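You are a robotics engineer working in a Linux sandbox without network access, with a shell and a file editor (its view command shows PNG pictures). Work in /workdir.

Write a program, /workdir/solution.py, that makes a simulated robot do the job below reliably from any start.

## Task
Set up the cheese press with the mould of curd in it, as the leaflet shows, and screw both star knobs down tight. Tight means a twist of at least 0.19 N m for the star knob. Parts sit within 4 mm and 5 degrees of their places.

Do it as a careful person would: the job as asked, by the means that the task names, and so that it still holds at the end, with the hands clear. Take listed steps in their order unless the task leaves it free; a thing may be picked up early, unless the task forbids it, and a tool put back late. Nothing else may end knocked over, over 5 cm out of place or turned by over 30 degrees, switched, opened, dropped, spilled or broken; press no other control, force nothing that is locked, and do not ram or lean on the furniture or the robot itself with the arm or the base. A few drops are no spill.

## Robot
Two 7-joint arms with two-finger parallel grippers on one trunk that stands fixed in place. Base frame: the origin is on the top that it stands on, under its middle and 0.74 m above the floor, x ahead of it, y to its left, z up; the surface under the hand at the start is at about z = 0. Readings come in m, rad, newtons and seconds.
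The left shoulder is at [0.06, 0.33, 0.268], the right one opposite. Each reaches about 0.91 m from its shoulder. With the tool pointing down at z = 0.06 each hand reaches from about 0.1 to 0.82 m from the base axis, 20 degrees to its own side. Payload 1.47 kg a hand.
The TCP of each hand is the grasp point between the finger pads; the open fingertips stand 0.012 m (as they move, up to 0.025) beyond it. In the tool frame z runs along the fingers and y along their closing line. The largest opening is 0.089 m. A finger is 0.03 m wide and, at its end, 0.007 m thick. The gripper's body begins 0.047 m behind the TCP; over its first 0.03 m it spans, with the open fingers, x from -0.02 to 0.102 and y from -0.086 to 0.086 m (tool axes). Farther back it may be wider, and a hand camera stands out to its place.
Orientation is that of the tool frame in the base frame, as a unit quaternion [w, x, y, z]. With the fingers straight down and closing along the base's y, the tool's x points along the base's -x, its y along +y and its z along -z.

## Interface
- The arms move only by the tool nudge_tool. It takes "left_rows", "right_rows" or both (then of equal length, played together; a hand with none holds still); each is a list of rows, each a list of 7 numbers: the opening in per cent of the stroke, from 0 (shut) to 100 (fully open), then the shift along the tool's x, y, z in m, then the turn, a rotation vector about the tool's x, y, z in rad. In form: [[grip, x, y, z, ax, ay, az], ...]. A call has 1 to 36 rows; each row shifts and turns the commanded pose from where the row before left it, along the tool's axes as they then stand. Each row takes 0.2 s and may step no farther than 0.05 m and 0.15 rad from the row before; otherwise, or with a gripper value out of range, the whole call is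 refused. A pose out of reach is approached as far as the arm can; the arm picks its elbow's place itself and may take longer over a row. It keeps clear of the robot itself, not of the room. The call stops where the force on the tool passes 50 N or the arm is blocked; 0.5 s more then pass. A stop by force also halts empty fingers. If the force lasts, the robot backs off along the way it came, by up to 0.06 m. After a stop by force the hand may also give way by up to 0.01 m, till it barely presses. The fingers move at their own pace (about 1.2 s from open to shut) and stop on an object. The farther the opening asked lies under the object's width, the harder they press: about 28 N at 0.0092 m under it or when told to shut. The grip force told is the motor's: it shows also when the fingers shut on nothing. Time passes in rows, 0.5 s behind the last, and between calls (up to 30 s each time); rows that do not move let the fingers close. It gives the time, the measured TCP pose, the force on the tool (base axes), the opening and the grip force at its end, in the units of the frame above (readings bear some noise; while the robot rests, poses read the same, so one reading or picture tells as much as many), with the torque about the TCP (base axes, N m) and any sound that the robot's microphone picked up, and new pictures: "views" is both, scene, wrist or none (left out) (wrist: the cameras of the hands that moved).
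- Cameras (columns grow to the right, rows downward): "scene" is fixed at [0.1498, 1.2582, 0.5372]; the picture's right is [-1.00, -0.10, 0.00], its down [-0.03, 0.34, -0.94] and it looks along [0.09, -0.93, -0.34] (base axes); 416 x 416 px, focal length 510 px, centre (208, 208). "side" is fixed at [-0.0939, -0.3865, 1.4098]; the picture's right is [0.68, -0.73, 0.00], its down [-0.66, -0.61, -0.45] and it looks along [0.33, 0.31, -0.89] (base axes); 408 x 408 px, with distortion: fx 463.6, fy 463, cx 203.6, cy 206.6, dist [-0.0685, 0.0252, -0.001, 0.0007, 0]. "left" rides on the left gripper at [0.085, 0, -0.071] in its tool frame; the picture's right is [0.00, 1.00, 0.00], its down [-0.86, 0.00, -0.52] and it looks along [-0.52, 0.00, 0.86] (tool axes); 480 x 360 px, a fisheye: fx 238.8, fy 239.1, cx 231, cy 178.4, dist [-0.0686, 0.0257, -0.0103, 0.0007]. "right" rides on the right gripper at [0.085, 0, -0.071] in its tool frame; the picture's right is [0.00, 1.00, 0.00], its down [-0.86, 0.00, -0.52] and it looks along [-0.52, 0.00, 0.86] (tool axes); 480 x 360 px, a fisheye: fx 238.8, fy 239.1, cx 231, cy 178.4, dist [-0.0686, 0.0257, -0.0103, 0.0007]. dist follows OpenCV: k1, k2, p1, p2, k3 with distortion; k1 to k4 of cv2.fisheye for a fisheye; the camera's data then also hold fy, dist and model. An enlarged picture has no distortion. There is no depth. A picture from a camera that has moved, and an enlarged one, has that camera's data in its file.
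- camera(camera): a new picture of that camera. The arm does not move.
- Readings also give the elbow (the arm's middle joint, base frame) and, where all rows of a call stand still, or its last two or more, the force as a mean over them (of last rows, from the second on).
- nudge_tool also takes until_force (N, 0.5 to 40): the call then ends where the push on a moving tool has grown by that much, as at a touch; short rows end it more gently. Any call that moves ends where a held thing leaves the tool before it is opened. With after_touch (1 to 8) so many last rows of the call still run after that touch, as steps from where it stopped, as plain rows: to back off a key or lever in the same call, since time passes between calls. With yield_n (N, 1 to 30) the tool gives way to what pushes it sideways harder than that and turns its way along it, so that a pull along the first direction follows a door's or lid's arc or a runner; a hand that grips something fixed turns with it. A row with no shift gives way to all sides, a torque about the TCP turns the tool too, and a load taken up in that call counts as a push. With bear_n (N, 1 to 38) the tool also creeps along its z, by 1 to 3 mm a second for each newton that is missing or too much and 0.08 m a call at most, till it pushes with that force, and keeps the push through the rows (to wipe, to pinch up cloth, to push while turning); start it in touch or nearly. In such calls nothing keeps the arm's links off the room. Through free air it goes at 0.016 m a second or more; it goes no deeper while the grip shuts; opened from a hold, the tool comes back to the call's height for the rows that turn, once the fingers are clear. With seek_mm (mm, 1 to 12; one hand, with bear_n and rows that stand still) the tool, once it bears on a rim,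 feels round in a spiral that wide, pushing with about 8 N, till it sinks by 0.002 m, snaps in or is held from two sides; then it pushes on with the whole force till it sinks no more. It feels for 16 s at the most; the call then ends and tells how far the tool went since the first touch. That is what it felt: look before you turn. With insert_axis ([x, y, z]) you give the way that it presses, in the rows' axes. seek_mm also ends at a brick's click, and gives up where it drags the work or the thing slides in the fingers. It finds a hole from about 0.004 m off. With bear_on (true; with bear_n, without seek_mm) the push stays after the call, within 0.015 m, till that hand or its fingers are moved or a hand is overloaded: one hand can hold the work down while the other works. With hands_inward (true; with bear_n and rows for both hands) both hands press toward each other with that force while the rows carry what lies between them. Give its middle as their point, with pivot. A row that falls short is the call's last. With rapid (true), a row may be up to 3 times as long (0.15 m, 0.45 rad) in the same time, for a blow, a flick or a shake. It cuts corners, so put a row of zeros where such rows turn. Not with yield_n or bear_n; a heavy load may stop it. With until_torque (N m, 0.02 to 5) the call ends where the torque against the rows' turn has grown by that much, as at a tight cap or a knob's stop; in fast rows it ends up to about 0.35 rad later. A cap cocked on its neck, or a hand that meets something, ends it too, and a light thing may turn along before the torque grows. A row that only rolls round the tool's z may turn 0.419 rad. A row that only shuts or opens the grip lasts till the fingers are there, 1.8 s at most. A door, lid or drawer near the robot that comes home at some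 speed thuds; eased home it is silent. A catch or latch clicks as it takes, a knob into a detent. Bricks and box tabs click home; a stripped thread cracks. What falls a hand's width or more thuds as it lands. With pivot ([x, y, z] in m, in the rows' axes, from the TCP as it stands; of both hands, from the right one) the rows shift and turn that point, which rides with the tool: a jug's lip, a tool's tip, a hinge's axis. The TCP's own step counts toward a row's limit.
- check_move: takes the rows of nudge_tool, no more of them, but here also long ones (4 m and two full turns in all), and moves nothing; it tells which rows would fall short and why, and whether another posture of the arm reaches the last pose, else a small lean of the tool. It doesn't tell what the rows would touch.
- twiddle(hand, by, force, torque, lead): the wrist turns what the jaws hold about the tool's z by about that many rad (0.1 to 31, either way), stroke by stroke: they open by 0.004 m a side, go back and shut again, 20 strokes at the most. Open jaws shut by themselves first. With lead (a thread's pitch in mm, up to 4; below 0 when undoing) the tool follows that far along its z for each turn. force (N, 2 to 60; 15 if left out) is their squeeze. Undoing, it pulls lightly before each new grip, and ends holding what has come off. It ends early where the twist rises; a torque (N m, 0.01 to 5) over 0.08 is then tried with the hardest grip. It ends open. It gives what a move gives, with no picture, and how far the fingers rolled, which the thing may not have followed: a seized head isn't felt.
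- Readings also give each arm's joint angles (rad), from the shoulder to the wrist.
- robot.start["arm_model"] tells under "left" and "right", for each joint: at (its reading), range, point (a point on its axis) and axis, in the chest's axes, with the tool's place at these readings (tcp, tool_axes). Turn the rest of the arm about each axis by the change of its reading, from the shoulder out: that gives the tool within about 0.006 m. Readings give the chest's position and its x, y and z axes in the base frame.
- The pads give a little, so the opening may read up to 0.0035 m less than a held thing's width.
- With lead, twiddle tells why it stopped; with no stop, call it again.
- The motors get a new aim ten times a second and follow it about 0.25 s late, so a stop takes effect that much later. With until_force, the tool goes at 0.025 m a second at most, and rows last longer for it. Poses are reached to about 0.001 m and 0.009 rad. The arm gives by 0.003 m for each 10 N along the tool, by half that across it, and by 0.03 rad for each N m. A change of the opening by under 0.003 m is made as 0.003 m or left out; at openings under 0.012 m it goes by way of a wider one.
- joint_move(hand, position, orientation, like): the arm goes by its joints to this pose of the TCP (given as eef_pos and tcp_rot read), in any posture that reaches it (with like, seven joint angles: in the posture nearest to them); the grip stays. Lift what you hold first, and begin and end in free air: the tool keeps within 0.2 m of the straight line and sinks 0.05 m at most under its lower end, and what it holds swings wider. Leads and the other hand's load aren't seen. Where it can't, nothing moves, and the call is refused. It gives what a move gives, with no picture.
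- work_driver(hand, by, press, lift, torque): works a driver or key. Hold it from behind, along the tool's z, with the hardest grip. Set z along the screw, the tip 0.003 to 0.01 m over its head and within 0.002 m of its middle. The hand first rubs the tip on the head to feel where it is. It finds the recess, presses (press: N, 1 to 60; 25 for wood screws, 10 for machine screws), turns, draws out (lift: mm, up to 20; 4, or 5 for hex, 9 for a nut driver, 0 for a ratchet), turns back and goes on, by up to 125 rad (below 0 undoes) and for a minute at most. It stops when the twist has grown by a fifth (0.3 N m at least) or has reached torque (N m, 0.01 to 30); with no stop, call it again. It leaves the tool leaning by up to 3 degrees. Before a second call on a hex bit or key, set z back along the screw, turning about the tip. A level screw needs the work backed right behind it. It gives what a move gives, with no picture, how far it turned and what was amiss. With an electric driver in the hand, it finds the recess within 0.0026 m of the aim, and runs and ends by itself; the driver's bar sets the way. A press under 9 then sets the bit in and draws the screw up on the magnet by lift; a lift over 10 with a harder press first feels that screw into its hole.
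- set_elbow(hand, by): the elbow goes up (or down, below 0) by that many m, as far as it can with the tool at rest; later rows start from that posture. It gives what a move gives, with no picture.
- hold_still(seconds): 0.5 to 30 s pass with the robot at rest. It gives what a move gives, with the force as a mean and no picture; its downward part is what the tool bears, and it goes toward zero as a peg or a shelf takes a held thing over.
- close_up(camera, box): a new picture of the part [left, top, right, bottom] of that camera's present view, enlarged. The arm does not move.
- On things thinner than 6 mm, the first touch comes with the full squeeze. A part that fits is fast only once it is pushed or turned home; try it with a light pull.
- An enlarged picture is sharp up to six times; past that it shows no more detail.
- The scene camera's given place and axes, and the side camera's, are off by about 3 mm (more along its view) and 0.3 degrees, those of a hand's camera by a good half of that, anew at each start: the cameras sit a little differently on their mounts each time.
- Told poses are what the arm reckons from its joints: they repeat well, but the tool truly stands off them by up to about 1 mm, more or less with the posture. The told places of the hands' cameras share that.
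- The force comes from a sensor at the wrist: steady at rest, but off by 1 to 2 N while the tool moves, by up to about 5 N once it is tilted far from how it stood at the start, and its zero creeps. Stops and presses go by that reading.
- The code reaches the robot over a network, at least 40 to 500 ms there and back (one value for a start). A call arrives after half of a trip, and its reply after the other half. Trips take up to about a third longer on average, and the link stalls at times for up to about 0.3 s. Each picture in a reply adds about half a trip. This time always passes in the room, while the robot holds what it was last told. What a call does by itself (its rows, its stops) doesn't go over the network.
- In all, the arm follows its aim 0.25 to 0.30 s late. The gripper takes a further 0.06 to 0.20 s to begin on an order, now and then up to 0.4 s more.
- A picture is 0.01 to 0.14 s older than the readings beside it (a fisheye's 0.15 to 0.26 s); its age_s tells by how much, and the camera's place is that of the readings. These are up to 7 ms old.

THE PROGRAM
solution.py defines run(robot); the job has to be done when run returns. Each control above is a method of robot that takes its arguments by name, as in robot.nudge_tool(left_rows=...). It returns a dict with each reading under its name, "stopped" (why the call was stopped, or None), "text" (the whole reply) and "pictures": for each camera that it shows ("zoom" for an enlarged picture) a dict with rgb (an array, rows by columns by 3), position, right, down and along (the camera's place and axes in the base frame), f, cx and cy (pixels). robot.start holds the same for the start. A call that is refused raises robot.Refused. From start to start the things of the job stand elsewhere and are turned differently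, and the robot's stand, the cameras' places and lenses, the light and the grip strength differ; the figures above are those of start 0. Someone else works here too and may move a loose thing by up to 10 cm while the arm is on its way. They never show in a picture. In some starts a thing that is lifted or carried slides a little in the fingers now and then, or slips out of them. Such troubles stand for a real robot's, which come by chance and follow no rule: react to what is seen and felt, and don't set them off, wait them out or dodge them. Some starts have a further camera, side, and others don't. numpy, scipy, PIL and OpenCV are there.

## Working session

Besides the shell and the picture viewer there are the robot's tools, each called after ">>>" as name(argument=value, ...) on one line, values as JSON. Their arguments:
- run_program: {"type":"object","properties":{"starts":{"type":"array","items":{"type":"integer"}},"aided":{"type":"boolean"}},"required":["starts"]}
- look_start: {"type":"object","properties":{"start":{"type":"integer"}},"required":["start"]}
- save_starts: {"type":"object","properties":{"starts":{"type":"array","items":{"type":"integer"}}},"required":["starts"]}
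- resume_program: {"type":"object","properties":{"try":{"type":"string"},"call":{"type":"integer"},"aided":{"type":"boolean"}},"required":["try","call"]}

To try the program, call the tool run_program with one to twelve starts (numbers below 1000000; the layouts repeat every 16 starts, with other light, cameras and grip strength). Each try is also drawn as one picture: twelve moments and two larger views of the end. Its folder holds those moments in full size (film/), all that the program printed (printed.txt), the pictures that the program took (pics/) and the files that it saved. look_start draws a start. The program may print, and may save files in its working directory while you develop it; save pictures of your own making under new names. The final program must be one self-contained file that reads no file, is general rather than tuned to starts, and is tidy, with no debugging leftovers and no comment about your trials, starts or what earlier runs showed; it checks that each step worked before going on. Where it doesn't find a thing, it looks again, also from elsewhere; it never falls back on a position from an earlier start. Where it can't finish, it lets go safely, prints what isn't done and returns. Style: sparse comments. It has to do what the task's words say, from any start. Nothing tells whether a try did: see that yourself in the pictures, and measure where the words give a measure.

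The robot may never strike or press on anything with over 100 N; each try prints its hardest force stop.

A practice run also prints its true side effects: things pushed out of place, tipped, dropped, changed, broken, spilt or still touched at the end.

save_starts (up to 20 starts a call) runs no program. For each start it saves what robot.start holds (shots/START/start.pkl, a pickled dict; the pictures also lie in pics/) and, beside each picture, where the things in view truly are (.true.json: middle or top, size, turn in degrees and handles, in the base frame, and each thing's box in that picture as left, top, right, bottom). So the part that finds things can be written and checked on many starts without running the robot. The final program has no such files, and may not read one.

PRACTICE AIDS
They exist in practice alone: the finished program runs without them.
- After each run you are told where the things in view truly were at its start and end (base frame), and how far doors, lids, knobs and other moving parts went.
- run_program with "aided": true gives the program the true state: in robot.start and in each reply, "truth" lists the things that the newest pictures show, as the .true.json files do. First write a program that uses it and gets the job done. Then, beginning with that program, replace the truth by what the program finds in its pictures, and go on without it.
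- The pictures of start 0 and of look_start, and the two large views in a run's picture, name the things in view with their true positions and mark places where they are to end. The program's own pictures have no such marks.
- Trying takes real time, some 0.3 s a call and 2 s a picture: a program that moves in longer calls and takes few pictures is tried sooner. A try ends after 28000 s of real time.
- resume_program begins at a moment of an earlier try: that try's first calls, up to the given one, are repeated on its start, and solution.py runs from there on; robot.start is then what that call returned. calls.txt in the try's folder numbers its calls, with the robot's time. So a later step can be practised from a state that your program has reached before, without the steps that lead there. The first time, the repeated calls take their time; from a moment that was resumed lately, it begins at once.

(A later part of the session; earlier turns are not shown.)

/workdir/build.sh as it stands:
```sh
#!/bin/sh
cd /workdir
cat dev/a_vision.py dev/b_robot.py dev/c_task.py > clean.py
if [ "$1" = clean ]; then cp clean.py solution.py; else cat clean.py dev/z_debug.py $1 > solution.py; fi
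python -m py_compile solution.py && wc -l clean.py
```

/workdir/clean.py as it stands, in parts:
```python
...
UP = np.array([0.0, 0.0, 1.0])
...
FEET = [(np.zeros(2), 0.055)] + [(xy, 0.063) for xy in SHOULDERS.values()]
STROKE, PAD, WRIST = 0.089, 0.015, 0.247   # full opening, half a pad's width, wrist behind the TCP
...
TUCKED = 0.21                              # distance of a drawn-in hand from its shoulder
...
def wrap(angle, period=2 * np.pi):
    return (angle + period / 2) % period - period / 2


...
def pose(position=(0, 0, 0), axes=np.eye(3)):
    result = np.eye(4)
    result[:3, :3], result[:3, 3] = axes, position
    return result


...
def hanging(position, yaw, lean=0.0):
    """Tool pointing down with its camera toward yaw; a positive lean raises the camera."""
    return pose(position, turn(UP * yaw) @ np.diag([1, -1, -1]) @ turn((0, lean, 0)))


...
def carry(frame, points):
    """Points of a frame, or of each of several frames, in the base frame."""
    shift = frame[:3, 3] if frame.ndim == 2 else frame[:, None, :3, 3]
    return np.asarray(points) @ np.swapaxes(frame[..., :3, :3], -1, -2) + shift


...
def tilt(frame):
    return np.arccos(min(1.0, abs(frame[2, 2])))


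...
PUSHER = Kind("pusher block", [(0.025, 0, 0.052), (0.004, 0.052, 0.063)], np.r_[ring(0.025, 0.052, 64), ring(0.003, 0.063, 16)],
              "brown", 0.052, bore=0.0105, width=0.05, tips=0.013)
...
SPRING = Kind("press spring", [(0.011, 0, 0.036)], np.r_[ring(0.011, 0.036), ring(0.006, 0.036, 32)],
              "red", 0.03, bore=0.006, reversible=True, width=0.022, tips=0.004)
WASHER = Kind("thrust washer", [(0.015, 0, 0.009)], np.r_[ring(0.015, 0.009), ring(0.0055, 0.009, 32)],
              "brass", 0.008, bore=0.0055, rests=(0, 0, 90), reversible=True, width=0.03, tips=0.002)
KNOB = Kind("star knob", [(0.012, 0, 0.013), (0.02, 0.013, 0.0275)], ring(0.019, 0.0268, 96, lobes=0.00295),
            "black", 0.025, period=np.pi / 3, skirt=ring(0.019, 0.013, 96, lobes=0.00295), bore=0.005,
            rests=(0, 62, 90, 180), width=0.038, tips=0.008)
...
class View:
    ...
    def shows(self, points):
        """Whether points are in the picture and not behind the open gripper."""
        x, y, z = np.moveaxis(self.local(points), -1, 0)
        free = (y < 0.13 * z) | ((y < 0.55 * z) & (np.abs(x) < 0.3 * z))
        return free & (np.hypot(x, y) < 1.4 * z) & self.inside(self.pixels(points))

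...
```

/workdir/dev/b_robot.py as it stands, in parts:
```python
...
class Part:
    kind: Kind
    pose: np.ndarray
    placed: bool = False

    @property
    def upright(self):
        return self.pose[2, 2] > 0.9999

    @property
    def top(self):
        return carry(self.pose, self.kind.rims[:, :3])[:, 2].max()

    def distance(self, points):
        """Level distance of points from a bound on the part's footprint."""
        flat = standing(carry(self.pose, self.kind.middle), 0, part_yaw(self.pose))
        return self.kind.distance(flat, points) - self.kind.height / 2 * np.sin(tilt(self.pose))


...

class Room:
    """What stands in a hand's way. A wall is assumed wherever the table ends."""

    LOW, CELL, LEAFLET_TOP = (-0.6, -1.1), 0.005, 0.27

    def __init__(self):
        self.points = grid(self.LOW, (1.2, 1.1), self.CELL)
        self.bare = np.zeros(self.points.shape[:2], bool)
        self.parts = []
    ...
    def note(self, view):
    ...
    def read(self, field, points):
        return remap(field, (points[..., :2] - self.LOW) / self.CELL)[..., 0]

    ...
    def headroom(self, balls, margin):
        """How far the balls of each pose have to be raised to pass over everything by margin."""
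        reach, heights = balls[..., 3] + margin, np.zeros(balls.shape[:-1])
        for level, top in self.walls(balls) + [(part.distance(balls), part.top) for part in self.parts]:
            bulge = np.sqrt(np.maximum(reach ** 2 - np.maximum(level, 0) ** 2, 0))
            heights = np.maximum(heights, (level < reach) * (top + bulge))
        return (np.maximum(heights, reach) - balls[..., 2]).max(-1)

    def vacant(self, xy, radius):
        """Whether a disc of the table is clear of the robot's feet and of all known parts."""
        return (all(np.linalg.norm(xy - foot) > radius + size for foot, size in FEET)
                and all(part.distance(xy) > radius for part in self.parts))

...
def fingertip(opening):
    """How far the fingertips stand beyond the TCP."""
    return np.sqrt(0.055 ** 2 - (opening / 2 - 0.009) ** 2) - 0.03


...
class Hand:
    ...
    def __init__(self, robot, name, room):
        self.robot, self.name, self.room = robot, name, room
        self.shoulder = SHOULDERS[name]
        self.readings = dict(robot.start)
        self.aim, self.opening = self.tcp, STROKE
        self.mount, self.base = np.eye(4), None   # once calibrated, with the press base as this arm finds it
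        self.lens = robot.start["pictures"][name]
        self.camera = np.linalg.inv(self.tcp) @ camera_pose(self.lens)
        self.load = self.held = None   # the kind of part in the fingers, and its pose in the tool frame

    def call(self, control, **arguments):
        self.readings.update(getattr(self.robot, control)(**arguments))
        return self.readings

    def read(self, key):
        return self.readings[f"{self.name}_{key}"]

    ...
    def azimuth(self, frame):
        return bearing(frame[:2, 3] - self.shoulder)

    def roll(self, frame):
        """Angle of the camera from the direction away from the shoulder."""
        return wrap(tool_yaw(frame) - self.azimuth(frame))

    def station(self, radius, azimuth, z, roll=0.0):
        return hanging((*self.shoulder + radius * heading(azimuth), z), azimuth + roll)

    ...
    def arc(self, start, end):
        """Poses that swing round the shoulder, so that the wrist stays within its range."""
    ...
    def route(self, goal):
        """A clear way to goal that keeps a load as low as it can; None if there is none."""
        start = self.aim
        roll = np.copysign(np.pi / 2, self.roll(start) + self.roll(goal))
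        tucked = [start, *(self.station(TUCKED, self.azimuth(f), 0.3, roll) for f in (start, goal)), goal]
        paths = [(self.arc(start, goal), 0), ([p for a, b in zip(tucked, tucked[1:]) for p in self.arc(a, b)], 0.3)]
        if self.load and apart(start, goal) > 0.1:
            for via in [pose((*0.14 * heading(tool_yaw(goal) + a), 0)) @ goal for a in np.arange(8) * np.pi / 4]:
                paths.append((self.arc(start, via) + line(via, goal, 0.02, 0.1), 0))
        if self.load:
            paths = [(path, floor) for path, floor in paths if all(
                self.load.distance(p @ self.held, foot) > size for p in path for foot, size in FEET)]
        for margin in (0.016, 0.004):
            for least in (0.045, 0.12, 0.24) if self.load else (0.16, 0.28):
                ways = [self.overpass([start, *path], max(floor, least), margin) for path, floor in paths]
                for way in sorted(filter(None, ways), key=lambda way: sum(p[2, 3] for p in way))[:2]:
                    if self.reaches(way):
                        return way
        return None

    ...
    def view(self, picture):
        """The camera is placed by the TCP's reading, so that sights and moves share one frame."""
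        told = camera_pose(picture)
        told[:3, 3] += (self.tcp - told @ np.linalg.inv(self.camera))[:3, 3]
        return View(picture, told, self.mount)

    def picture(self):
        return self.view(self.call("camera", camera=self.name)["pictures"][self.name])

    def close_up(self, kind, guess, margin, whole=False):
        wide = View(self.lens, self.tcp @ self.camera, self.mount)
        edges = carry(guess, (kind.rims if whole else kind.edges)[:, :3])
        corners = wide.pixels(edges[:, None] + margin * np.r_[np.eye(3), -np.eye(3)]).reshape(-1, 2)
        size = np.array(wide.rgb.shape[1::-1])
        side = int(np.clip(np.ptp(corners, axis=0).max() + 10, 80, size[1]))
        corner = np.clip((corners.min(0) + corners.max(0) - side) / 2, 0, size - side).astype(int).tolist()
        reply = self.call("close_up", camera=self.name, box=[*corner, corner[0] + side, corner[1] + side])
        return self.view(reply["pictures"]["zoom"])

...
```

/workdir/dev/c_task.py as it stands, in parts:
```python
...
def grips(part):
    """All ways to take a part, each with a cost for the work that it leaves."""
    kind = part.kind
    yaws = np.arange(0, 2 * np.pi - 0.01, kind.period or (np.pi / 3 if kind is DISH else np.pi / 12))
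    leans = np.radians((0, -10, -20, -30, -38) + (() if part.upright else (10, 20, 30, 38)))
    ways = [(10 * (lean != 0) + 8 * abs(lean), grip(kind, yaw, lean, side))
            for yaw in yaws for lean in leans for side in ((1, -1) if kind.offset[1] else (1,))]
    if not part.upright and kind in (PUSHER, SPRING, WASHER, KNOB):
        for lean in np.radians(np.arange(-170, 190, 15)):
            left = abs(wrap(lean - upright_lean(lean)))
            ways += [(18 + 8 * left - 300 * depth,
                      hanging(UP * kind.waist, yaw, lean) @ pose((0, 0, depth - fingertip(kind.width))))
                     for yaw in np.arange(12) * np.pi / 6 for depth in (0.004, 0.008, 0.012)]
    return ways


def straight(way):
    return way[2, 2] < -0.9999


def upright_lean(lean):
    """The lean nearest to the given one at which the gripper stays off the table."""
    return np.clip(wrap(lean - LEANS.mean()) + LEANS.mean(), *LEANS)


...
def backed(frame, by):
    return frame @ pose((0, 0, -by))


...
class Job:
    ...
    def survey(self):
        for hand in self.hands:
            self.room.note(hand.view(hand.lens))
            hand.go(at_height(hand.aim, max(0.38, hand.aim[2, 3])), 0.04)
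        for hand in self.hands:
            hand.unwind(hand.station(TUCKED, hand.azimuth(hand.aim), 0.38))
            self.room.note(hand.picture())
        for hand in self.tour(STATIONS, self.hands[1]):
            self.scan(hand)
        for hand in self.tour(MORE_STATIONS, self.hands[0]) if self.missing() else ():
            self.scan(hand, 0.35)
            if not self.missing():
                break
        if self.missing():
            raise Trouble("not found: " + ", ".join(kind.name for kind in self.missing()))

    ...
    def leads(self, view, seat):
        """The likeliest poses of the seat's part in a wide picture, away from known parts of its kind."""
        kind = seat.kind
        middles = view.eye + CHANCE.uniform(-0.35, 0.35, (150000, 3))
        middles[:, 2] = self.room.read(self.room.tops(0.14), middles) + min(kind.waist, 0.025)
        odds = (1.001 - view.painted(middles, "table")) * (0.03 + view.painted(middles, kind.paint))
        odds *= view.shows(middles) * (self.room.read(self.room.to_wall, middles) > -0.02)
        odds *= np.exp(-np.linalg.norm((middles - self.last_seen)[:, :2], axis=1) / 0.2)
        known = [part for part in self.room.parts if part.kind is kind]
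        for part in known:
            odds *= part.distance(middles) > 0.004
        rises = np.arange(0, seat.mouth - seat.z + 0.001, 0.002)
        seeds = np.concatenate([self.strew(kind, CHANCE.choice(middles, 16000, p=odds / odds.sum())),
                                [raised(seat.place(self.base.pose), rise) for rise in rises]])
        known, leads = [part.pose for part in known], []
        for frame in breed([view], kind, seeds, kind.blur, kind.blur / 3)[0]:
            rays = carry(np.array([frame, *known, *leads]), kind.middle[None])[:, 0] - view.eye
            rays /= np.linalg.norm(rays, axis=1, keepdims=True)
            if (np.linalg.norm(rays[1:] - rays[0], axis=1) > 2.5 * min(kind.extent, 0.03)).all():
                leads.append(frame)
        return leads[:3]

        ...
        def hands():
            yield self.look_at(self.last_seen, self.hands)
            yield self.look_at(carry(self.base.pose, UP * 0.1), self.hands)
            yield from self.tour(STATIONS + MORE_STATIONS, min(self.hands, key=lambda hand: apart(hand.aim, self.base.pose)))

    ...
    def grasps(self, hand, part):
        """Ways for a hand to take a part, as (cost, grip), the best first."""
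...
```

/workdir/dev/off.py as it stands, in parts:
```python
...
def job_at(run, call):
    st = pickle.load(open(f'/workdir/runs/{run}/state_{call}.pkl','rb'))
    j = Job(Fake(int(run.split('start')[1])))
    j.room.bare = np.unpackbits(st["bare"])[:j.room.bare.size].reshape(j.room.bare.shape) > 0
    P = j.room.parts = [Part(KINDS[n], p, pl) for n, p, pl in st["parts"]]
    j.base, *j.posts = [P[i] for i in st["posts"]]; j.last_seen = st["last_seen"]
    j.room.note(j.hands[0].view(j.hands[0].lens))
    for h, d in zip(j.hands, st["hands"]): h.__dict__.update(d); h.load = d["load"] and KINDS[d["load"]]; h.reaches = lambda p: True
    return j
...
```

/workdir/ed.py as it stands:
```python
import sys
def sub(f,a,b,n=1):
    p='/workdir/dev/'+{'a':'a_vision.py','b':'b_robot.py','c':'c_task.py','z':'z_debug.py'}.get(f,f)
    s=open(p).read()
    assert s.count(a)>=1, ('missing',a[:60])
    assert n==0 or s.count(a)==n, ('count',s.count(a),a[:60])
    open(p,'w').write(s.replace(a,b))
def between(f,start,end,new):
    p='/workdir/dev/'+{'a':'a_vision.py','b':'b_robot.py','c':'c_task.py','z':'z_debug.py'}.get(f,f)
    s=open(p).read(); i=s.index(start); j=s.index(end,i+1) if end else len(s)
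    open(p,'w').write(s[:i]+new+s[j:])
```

```bash
cd /workdir/runs/031_start5 && sed -n '/DROPPED/,$p' log.txt | grep -v "TRUTH left\|Mishap" | cut -c1-230 | grep -v "match\|fingers 0" | head -70; tail -25 log.txt | cut -c1-200
```

```text
[130 196s] DROPPED [ 0.47 -0.6 ]
[134 206s] breed 33 press spring 1 [0.63 0.62 0.62 0.62] [0.74] [ 467.25 -567.22   11.04 -151.67   82.27] axis [ 0.33 -0.93  0.13] 1.3s
[135 206s] breed 34 press spring 1 [0.63 0.61 0.58 0.57] [0.8] [ 478.53 -604.85   10.75 -164.58   89.15] axis [-0.27  0.96  0.01] 0.6s
[136 206s] breed 35 press spring 1 [0.59 0.59 0.44 0.43] [0.7] [ 477.45 -605.34    8.43 -167.89   84.16] axis [-0.23  0.97  0.1 ] 0.6s
[139 213s] breed 36 press spring 2 [0.58 0.58 0.58 0.58] [0.78, 0.65] [ 478.23 -604.67    9.9     8.65   87.23] axis [-0.26  0.96  0.05] 1.3s
[139 213s] breed 37 press spring 2 [0.55] [0.7, 0.7] [ 478.18 -604.41   10.99   14.92   89.99] axis [-0.26  0.97  0.  ] 0.6s
[139 213s] HUNTED press spring [ 478.18 -604.41   10.99  104.94   89.99] axis [-0.2579  0.9662  0.0002] seated False
[139 213s] TRUTH right {'name': 'press spring', 'centre': [0.473, -0.587, 0.01], 'size': [0.022, 0.022, 0.036], 'yaw': 16.0, 'tilt': 90, 'foot_top_z': [-0.004, 0.025]}
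[139 213s] TRUTH right {'name': 'press spring', 'centre': [0.083, 0.178, 0.018], 'size': [0.022, 0.022, 0.036], 'yaw': -125.0, 'tilt': 0, 'foot_top_z': [0.0, 0.036]}
[140 217s] elbow [ 1.178 -0.956 -1.075  2.009 -0.812  1.677 -1.848] [ 0.206 -0.284 -0.578  2.077 -0.161  1.307 -2.407] err [ 0.4  0.4 -0.3] rot [-2.  1.  2.] F [-0.1 -0.1  0. ] w 0.0888 gf 0.1
[144 223s] settle err [-0.   0.1 -0.1] rot [-0. -0.  1.] F [-0.4  0.   0.2] w 0.04 gf 0.0
[145 225s] feel True foot [ 470.   -575.     28.8   105.08   35.04] err [-0.3 -0.1  0.1] rot [-1. -0.  2.] F [-0.5  0.   0.4] w 0.04 gf 0.1
[145 225s] TROUBLE the fingers meet something at the press spring
[151 234s] breed 38 press spring 1 [0.61 0.61 0.61 0.61] [0.79] [ 467.43 -568.74    9.35   15.96   89.01] axis [ 0.27 -0.96  0.02] 1.2s
[152 234s] breed 39 press spring 1 [0.6  0.6  0.59 0.57] [0.81] [ 477.87 -605.01   10.64 -164.8    89.22] axis [-0.26  0.97  0.01] 0.6s
[153 234s] breed 40 press spring 1 [0.62 0.56 0.42 0.42] [0.77] [ 467.54 -571.6     7.52   16.1    88.83] axis [ 0.28 -0.96  0.02] 0.6s
[156 241s] breed 41 press spring 2 [0.56 0.55 0.55 0.55] [0.37, 0.84] [ 478.48 -602.06   12.83 -164.03   88.95] axis [-0.27  0.96  0.02] 1.1s
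[159 244s] breed 42 press spring 2 [0.58 0.56 0.55 0.55] [0.6, 0.8] [ 478.45 -603.87   12.8  -165.43   88.51] axis [-0.26  0.97 -0.03] 1.2s
[159 244s] breed 43 press spring 2 [0.53] [0.58, 0.79] [ 469.22 -569.53   10.99 -164.91   89.98] axis [ 0.26 -0.97  0.  ] 0.5s
[159 244s] HUNTED press spring [ 469.22 -569.53   10.99  -74.91   89.98] axis [ 0.2603 -0.9655  0.0003] seated False
[159 244s] TRUTH right {'name': 'press spring', 'centre': [0.473, -0.587, 0.01], 'size': [0.022, 0.022, 0.036], 'yaw': 16.0, 'tilt': 90, 'foot_top_z': [-0.004, 0.025]}
[159 244s] TRUTH right {'name': 'press spring', 'centre': [0.083, 0.178, 0.018], 'size': [0.022, 0.022, 0.036], 'yaw': -125.0, 'tilt': 0, 'foot_top_z': [0.0, 0.036]}
[163 252s] settle err [-0.1  0.2  0.1] rot [ 0. -1. -2.] F [-0.3 -0.2  0.3] w 0.04 gf 0.0
[164 254s] feel True foot [ 474.5  -586.8    25.8   104.88    5.  ] err [ 0.9 -1.2 -0. ] rot [ 1. -1. -3.] F [-0.2  0.   0.3] w 0.04 gf 0.0
[164 254s] TROUBLE the fingers meet something at the press spring
[170 265s] breed 44 press spring 1 [0.61 0.6  0.6  0.6 ] [0.8] [ 467.95 -567.25   21.25  178.21   80.6 ] axis [ 0.28 -0.95 -0.16] 1.3s
[171 265s] breed 45 press spring 1 [0.54 0.53 0.52 0.43] [0.76] [ 467.16 -568.41   17.38 -175.66   84.38] axis [ 0.26 -0.96 -0.1 ] 0.6s
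[174 273s] breed 46 press spring 2 [0.54 0.54 0.52 0.52] [0.6, 0.82] [ 468.76 -568.84   11.39   15.29   87.95] axis [ 0.26 -0.97  0.04] 1.2s
[174 273s] breed 47 press spring 2 [0.5] [0.53, 0.83] [ 468.78 -569.11   11.02   14.95   89.91] axis [ 0.26 -0.97 -0.  ] 0.6s
[174 273s] HUNTED press spring [ 468.78 -569.11   11.02  104.96   89.91] axis [ 0.2582 -0.9661 -0.0015] seated False
[174 273s] TRUTH right {'name': 'press spring', 'centre': [0.473, -0.587, 0.01], 'size': [0.022, 0.022, 0.036], 'yaw': 16.0, 'tilt': 90, 'foot_top_z': [-0.004, 0.025]}
[174 273s] TRUTH right {'name': 'press spring', 'centre': [0.083, 0.178, 0.018], 'size': [0.022, 0.022, 0.036], 'yaw': -125.0, 'tilt': 0, 'foot_top_z': [0.0, 0.036]}
[179 282s] settle err [ 0.1 -0.1 -0.1] rot [-1. -1. -1.] F [0.  0.1 0.1] w 0.04 gf 0.0
[180 284s] feel True foot [ 473.5  -585.2    25.5   104.88    5.  ] err [0.4 0.1 0.2] rot [-1. -2. -1.] F [-0.3  0.1  1. ] w 0.04 gf 0.0
[180 284s] TROUBLE the fingers meet something at the press spring
[180 284s] TROUBLE too many mishaps
[180 284s] ### GAVE UP press spring
[180 284s] ##### KIND pusher block
[187 294s] settle err [0.1 0.1 0.1] rot [-1.  1. -2.] F [ 0.  -0.2  0.3] w 0.068 gf 0.1
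[188 298s] feel False foot [ 261.9  -367.     35.2   -15.17    0.26] err [ 0.2  0.1 -0.4] rot [-1.  4. -3.] F [-0.2 -0.2  0.2] w 0.068 gf 0.1
[190 302s] TOOK right pusher block lean 0 held [-0.0829 -0.     35.2008] q [ 0.051 -0.639 -0.384  3.152 -0.391  0.632  0.325]
[190 302s] route right pusher block to [ 147.05 -600.59   85.17   12.76   57.3 ] None
[190 302s] route right pusher block to [ 147.07 -599.34   85.17  -11.14   57.3 ] None
[190 302s] route right pusher block to [ 147.38 -601.48   85.17   31.     57.3 ] None
[191 302s] route right pusher block to [ 152.61 -598.5    85.17 -148.58   57.3 ] (53, [74, 216, 335, 335, 335, 335, 342, 316, 177])
[195 319s] DROPPED [ 0.15 -0.6 ]
[195 319s] route right None to [ 195.   -522.06  300.     60.      0.  ] None
[195 319s] route right None to [ 150. -510.  300.   90.    0.] None
[195 319s] route right None to [ 227.94 -555.    300.     30.      0.  ] None
[195 319s] route right None to [  72.06 -555.    300.    150.      0.  ] None
[195 319s] route right None to [ 160.   -582.68  300.     60.      0.  ] None
[198 324s] unwind right [-1.438 -0.93   0.073  2.428  0.063  1.644  1.48 ]
[201 332s] breed 49 pusher block 1 [0.37 0.37 0.35 0.34] [0.52] [589.91 217.52  20.82  93.66  44.75] axis [-0.49 -0.5   0.71] 1.3s
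[202 332s] breed 50 pusher block 1 [0.27 0.26 0.26 0.24] [0.61] [542.66 196.41  23.84 -54.6   61.61] axis [0.87 0.1  0.48] 0.6s
[203 332s] breed 51 pusher block 1 [0.24 0.22 0.21 0.21] [0.5] [544.23 143.09  23.39 -96.22  63.55] axis [ 0.9  -0.01  0.45] 0.6s
[204 332s] breed 52 pusher block 1 [0.15 0.11 0.08 0.08] [0.31] [369.21 -64.4   25.17  95.6    8.46] axis [-0.03  0.14  0.99] 0.7s
[207 340s] breed 53 pusher block 1 [0.42 0.41 0.41 0.39] [0.56] [-57.23 -53.48  55.11   2.66  30.8 ] axis [-0.49 -0.14 -0.86] 1.2s
[208 340s] breed 54 pusher block 1 [0.33 0.32 0.32 0.31] [0.53] [-77.96 -36.63  28.96   9.42  85.98] axis [ 0.17 -0.98  0.07] 0.6s
[209 340s] breed 55 pusher block 1 [0.37 0.32 0.27 0.27] [0.67] [-72.27  22.32  33.59   3.08  86.43] axis [-0.01  1.   -0.06] 0.6s
[210 340s] breed 56 pusher block 1 [0.22 0.22 0.19 0.19] [0.54] [-167.33  -81.21   15.01  167.73   40.2 ] axis [0.62 0.17 0.76] 0.6s
[211 340s] check: left hand would fall short: row 7, 8 (row 7: the arm would meet the robot's body; short by 0.012 m and 0.052 rad; no clear posture reaches the last pose from here; it does with the tool turned by [-0.122, -0.227,
[212 340s] check: left hand would fall short: row 29, 30 (row 29: the arm would meet the robot's body; short by 0.003 m and 0.105 rad; no clear posture reaches the last pose from here; it does with the tool turned by [-0.122, -0.2
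[213 340s] check: left hand would fall short: row 7, 8 (row 7: the arm would meet the robot's body; short by 0.012 m and 0.052 rad; no clear posture reaches the last pose from here; it does with the tool turned by [-0.122, -0.227,
[214 340s] check: left hand would fall short: row 29, 30 (row 29: the arm would meet the robot's body; short by 0.003 m and 0.105 rad; no clear posture reaches the last pose from here; it does with the tool turned by [-0.122, -0.2
[215 340s] check: left hand would fall short: row 7, 8 (row 7: the arm would meet the robot's body; short by 0.012 m and 0.052 rad; no clear posture reaches the last pose from here; it does with the tool turned by [-0.122, -0.227,
[216 340s] check: left hand would fall short: row 29, 30 (row 29: the arm would meet the robot's body; short by 0.003 m and 0.105 rad; no clear posture reaches the last pose from here; it does with the tool turned by [-0.122, -0.2
[217 340s] check: left hand would fall short: row 7, 8 (row 7: the arm would meet the robot's body; short by 0.012 m and 0.052 rad; no clear posture reaches the last pose from here; it does with the tool turned by [-0.122, -0.227,
[218 340s] check: left hand would fall short: row 29, 30 (row 29: the arm would meet the robot's body; short by 0.003 m and 0.105 rad; no clear posture reaches the last pose from here; it does with the tool turned by [-0.122, -0.2
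[218 340s] route left None to [ -47.62   97.06  300.   -120.      0.  ] None
[219 340s] check: left hand would fall short: row 10, 11, 12 (row 10: the arm would meet the robot's body; short by 0.016 m and 0.122 rad; another posture of the arm reaches the last pose)
                     ~~~~~^^^^^^^^^^^^^^^^^^^^^^^^^^^^^^^^^^^^^^^^^^^^^^
  File "solution.py", line 1602, in breed
    t = time.time(); f, m = _breed(views, kind, *a, **k); _n[0] += 1
                            ~~~~~~^^^^^^^^^^^^^^^^^^^^^^
  File "solution.py", line 492, in breed
    frames = frames[np.argsort(-merit(frames, coarse))]
                                ~~~~~^^^^^^^^^^^^^^^^
  File "solution.py", line 490, in merit
    return np.mean([agreement(view, kind, poses, blur / 2)[0] for view in views], 0)
                    ~~~~~~~~~^^^^^^^^^^^^^^^^^^^^^^^^^^^^^
  File "solution.py", line 477, in agreement
    paint = (view.painted(inner, kind.paint) - view.painted(inner, "table")).mean(1)
             ~~~~~~~~~~~~^^^^^^^^^^^^^^^^^^^
  File "solution.py", line 307, in painted
    colours = remap(self.colours, self.pixels(points)) - self.table_colour
                                                         ^^^^^^^^^^^^^^^^^
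    val = self.func(instance)
  File "solution.py", line 302, in table_colour
    seen = remap(self.colours, self.pixels(points[self.shows(points)]))
  File "solution.py", line 250, in remap
    values = cv2.remap(image, block, None, cv2.INTER_LINEAR, borderMode=cv2.BORDER_CONSTANT)
cv2.error: OpenCV(4.12.0) /io/opencv/modules/imgproc/src/imgwarp.cpp:1703: error: (-215:Assertion failed) !_map1.empty() in function 'remap'

[297 414s] end
```

```bash
cd /workdir && python - <<'E'
from ed import *
between('c','''    if not part.upright and kind in (PUSHER''','''def straight(''','''    if not part.upright and kind in (PUSHER, SPRING, WASHER, KNOB):
        room = carry(part.pose, UP * kind.waist)[2] - part.heights.min() - 0.0025
        for lean in np.radians(np.arange(-170, 190, 15)):
            for yaw in np.arange(12) * np.pi / 6 if kind is not KNOB else yaws:
                way = hanging(UP * kind.waist, yaw, lean)
                x, y, z = (part.pose @ way)[2, :3]
                depth = min(0.01, (room - PAD * abs(x) - (kind.width / 2 + 0.016) * abs(y)) / max(-z, 0.1))
                if depth > -0.002:
                    ways.append((18 + 8 * abs(wrap(lean - upright_lean(lean))) - 300 * depth,
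                                 backed(way, fingertip(kind.width) - depth)))
    return ways


''')
sub('b','''    @property
    def top(self):
        return carry(self.pose, self.kind.rims[:, :3])[:, 2].max()
''','''    @property
    def heights(self):
        return carry(self.pose, self.kind.rims[:, :3])[:, 2]
''')
sub('b','(part.distance(balls), part.top)','(part.distance(balls), part.heights.max())')
sub('b','''        return self.view(reply["pictures"]["zoom"])''','''        view = self.view(reply["pictures"]["zoom"])
        view.table_colour = self.overview.table_colour
        return view''')
sub('b','''        return self.view(self.call("camera", camera=self.name)["pictures"][self.name])''','''        self.overview = self.view(self.call("camera", camera=self.name)["pictures"][self.name])
        return self.overview''')
sub('b','''        self.load = self.held = None ''','''        self.overview = self.view(self.lens)
        self.load = self.held = None ''')
sub('c','self.room.note(hand.view(hand.lens))','self.room.note(hand.overview)')
sub('b','''        tucked = [start, *(self.station(TUCKED, self.azimuth(f), 0.3, roll) for f in (start, goal)), goal]
        paths = [(self.arc(start, goal), 0), ([p for a, b in zip(tucked, tucked[1:]) for p in self.arc(a, b)], 0.3)]
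''','''        paths = [(self.arc(start, goal), 0)]
        for radius in (TUCKED, 0.34):
            stops = [start, *(self.station(radius, self.azimuth(f), 0.3, roll) for f in (start, goal)), goal]
            paths.append(([p for a, b in zip(stops, stops[1:]) for p in self.arc(a, b)], 0.3))
''')
sub('c','''        odds *= view.shows(middles) * (self.room.read(self.room.to_wall, middles) > -0.02)
''','''        odds *= view.shows(middles) * (self.room.read(self.room.to_wall, middles) > -0.02) * off_the_feet(middles[:, :2], 0)
''')
sub('b','''        return (all(np.linalg.norm(xy - foot) > radius + size for foot, size in FEET)
                and all(part.distance(xy) > radius for part in self.parts))''','''        return off_the_feet(xy, radius) and all(part.distance(xy) > radius for part in self.parts)''')
sub('b','''class Room:''','''def off_the_feet(xy, margin):
    return np.all([np.linalg.norm(xy - foot, axis=-1) > size + margin for foot, size in FEET], 0)


class Room:''')
sub('z','h.__dict__.update(d); h.load','h.__dict__.update(d); h.overview = h.view(h.lens); h.load')
E
./build.sh dev/drop1.py; python - <<'E'
exec(open('/workdir/dev/off.py').read())
j = job_at('031_start5', 139); p = j.room.parts[-1]; h=j.hands[1]
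for c,w in j.grasps(h,p)[:6]:
    g=p.pose@w; print(round(c,1), g[:3,3], np.degrees(tilt(g)).round(), 'lean',np.degrees(np.arctan2(np.linalg.inv(w)[0,2],-np.linalg.inv(w)[2,2])).round(), 'roll', h.roll(g).round(2), 'corner', carry(g,[(-PAD,0,fingertip(0.022)),(PAD,0,fingertip(0.022))])[:,2])
E
```

```text
1543 clean.py
17.2 [ 0.472 -0.58   0.031] 20.0 lean 70.0 roll 2.38 corner [0.013 0.002]
18.3 [ 0.47  -0.573  0.032] 35.0 lean 55.0 roll 2.37 corner [0.02  0.002]
19.2 [ 0.473 -0.586  0.029] 5.0 lean 85.0 roll 2.39 corner [0.005 0.002]
21.0 [ 0.469 -0.571  0.031] 40.0 lean -50.0 roll -0.78 corner [0.002 0.022]
24.8 [ 0.471 -0.578  0.031] 25.0 lean -65.0 roll -0.77 corner [0.002 0.015]
```

>>> run_program(starts=[5], aided=true)

```text
start 5: the program ran to its end; ended at 1063 s after 822 calls; force stops 0; side effects: none; picture: runs/032_start5/film.png
truly, at the start (base frame, m): press base middle [0.357, 0.042, 0.111], turned -84.0 degrees; whey dish middle [0.379, 0.269, 0.012], turned -105.0 degrees; curd mould middle [0.459, -0.241, 0.037], turned -113.0 degrees; follower disc middle [0.292, 0.441, 0.019], turned 164.0 degrees; pusher block middle [0.262, -0.367, 0.032], turned 51.0 degrees; press bar middle [0.207, 0.04, 0.009], turned -91.0 degrees; press spring middle [0.167, 0.19, 0.018], turned 93.0 degrees; thrust washer middle [0.142, -0.054, 0.005], turned -11.0 degrees; press spring middle [0.083, 0.178, 0.018], turned -125.0 degrees; thrust washer middle [0.342, -0.147, 0.005], turned 31.0 degrees; star knob middle [0.351, -0.366, 0.014], turned -48.0 degrees; star knob middle [0.524, -0.015, 0.014], turned 75.0 degrees; leaflet middle [0.635, 0.303, 0.133], turned -88.0 degrees
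truly, at the end (base frame, m): press base middle [0.357, 0.042, 0.111], turned -84.0 degrees; whey dish middle [0.379, 0.269, 0.012], turned -105.0 degrees; curd mould middle [0.45, -0.238, 0.037], turned -118.0 degrees; follower disc middle [0.209, 0.571, 0.019], turned 141.0 degrees; pusher block middle [0.3, -0.45, 0.032], turned 164.0 degrees; press bar middle [0.207, 0.04, 0.009], turned -91.0 degrees; press spring middle [0.571, -0.239, 0.018], turned 102.0 degrees; thrust washer middle [0.139, -0.601, 0.005], turned 121.0 degrees; press spring middle [0.083, 0.178, 0.018], turned -125.0 degrees; thrust washer middle [0.342, -0.147, 0.005], turned 31.0 degrees; star knob middle [0.556, -0.637, 0.014], turned -132.0 degrees; star knob middle [0.524, -0.015, 0.014], turned 75.0 degrees
[50 68s] ##### KIND press spring
[136 210s] HUNTED press spring [ 474.81 -604.23   10.96   72.69   89.97] axis [0.2975 0.9547 0.0005] seated False
[148 230s] TROUBLE the right hand stopped: stopped in row 6 (right hand): the held thing left the tool; the commanded pose is now 
[159 247s] HUNTED press spring [ 517.8  -601.86   11.   -103.2    89.83] axis [ 0.2284  0.9736 -0.0029] seated False
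[187 294s] ### RECOVERED press spring
[198 310s] ##### KIND pusher block
[490 609s] HUNTED pusher block [ 102.59 -537.88   24.97 -130.87   89.96] axis [ 0.6544  0.7562 -0.0006] seated False
[526 681s] ### RECOVERED pusher block
[534 693s] ##### KIND star knob
[557 742s] HUNTED star knob [ 555.54 -637.83   26.8   107.85    0.  ] axis [-0. -0. -1.] seated False
[557 742s] TROUBLE the star knob is out of reach
[559 746s] TROUBLE the star knob is out of reach
[561 748s] TROUBLE the star knob is out of reach
[561 748s] TROUBLE too many mishaps
[561 748s] ### GAVE UP star knob
[561 748s] ##### KIND curd mould
[569 761s] TROUBLE the right hand finds no clear way
[590 792s] TROUBLE the right hand finds no clear way
[611 824s] TROUBLE the right hand finds no clear way
[611 824s] TROUBLE too many mishaps
[611 824s] ### GAVE UP curd mould
[611 824s] ##### KIND follower disc
[627 854s] TROUBLE the left hand stopped: stopped in row 11 (left hand): the held thing left the tool; the commanded pose is now t
[760 953s] HUNTED follower disc [275.   485.13   0.    13.21   0.  ] axis [0. 0. 1.] seated False
[781 990s] HUNTED follower disc [210.89 578.26   0.    91.7    0.  ] axis [0. 0. 1.] seated False
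[790 1006s] ### RECOVERED follower disc
[798 1018s] ##### KIND thrust washer
[818 1058s] TROUBLE the right hand finds no clear way
[820 1061s] TROUBLE the right hand finds no clear way
[822 1063s] TROUBLE the right hand finds no clear way
[822 1063s] TROUBLE too many mishaps
[822 1063s] ### GAVE UP thrust washer
```

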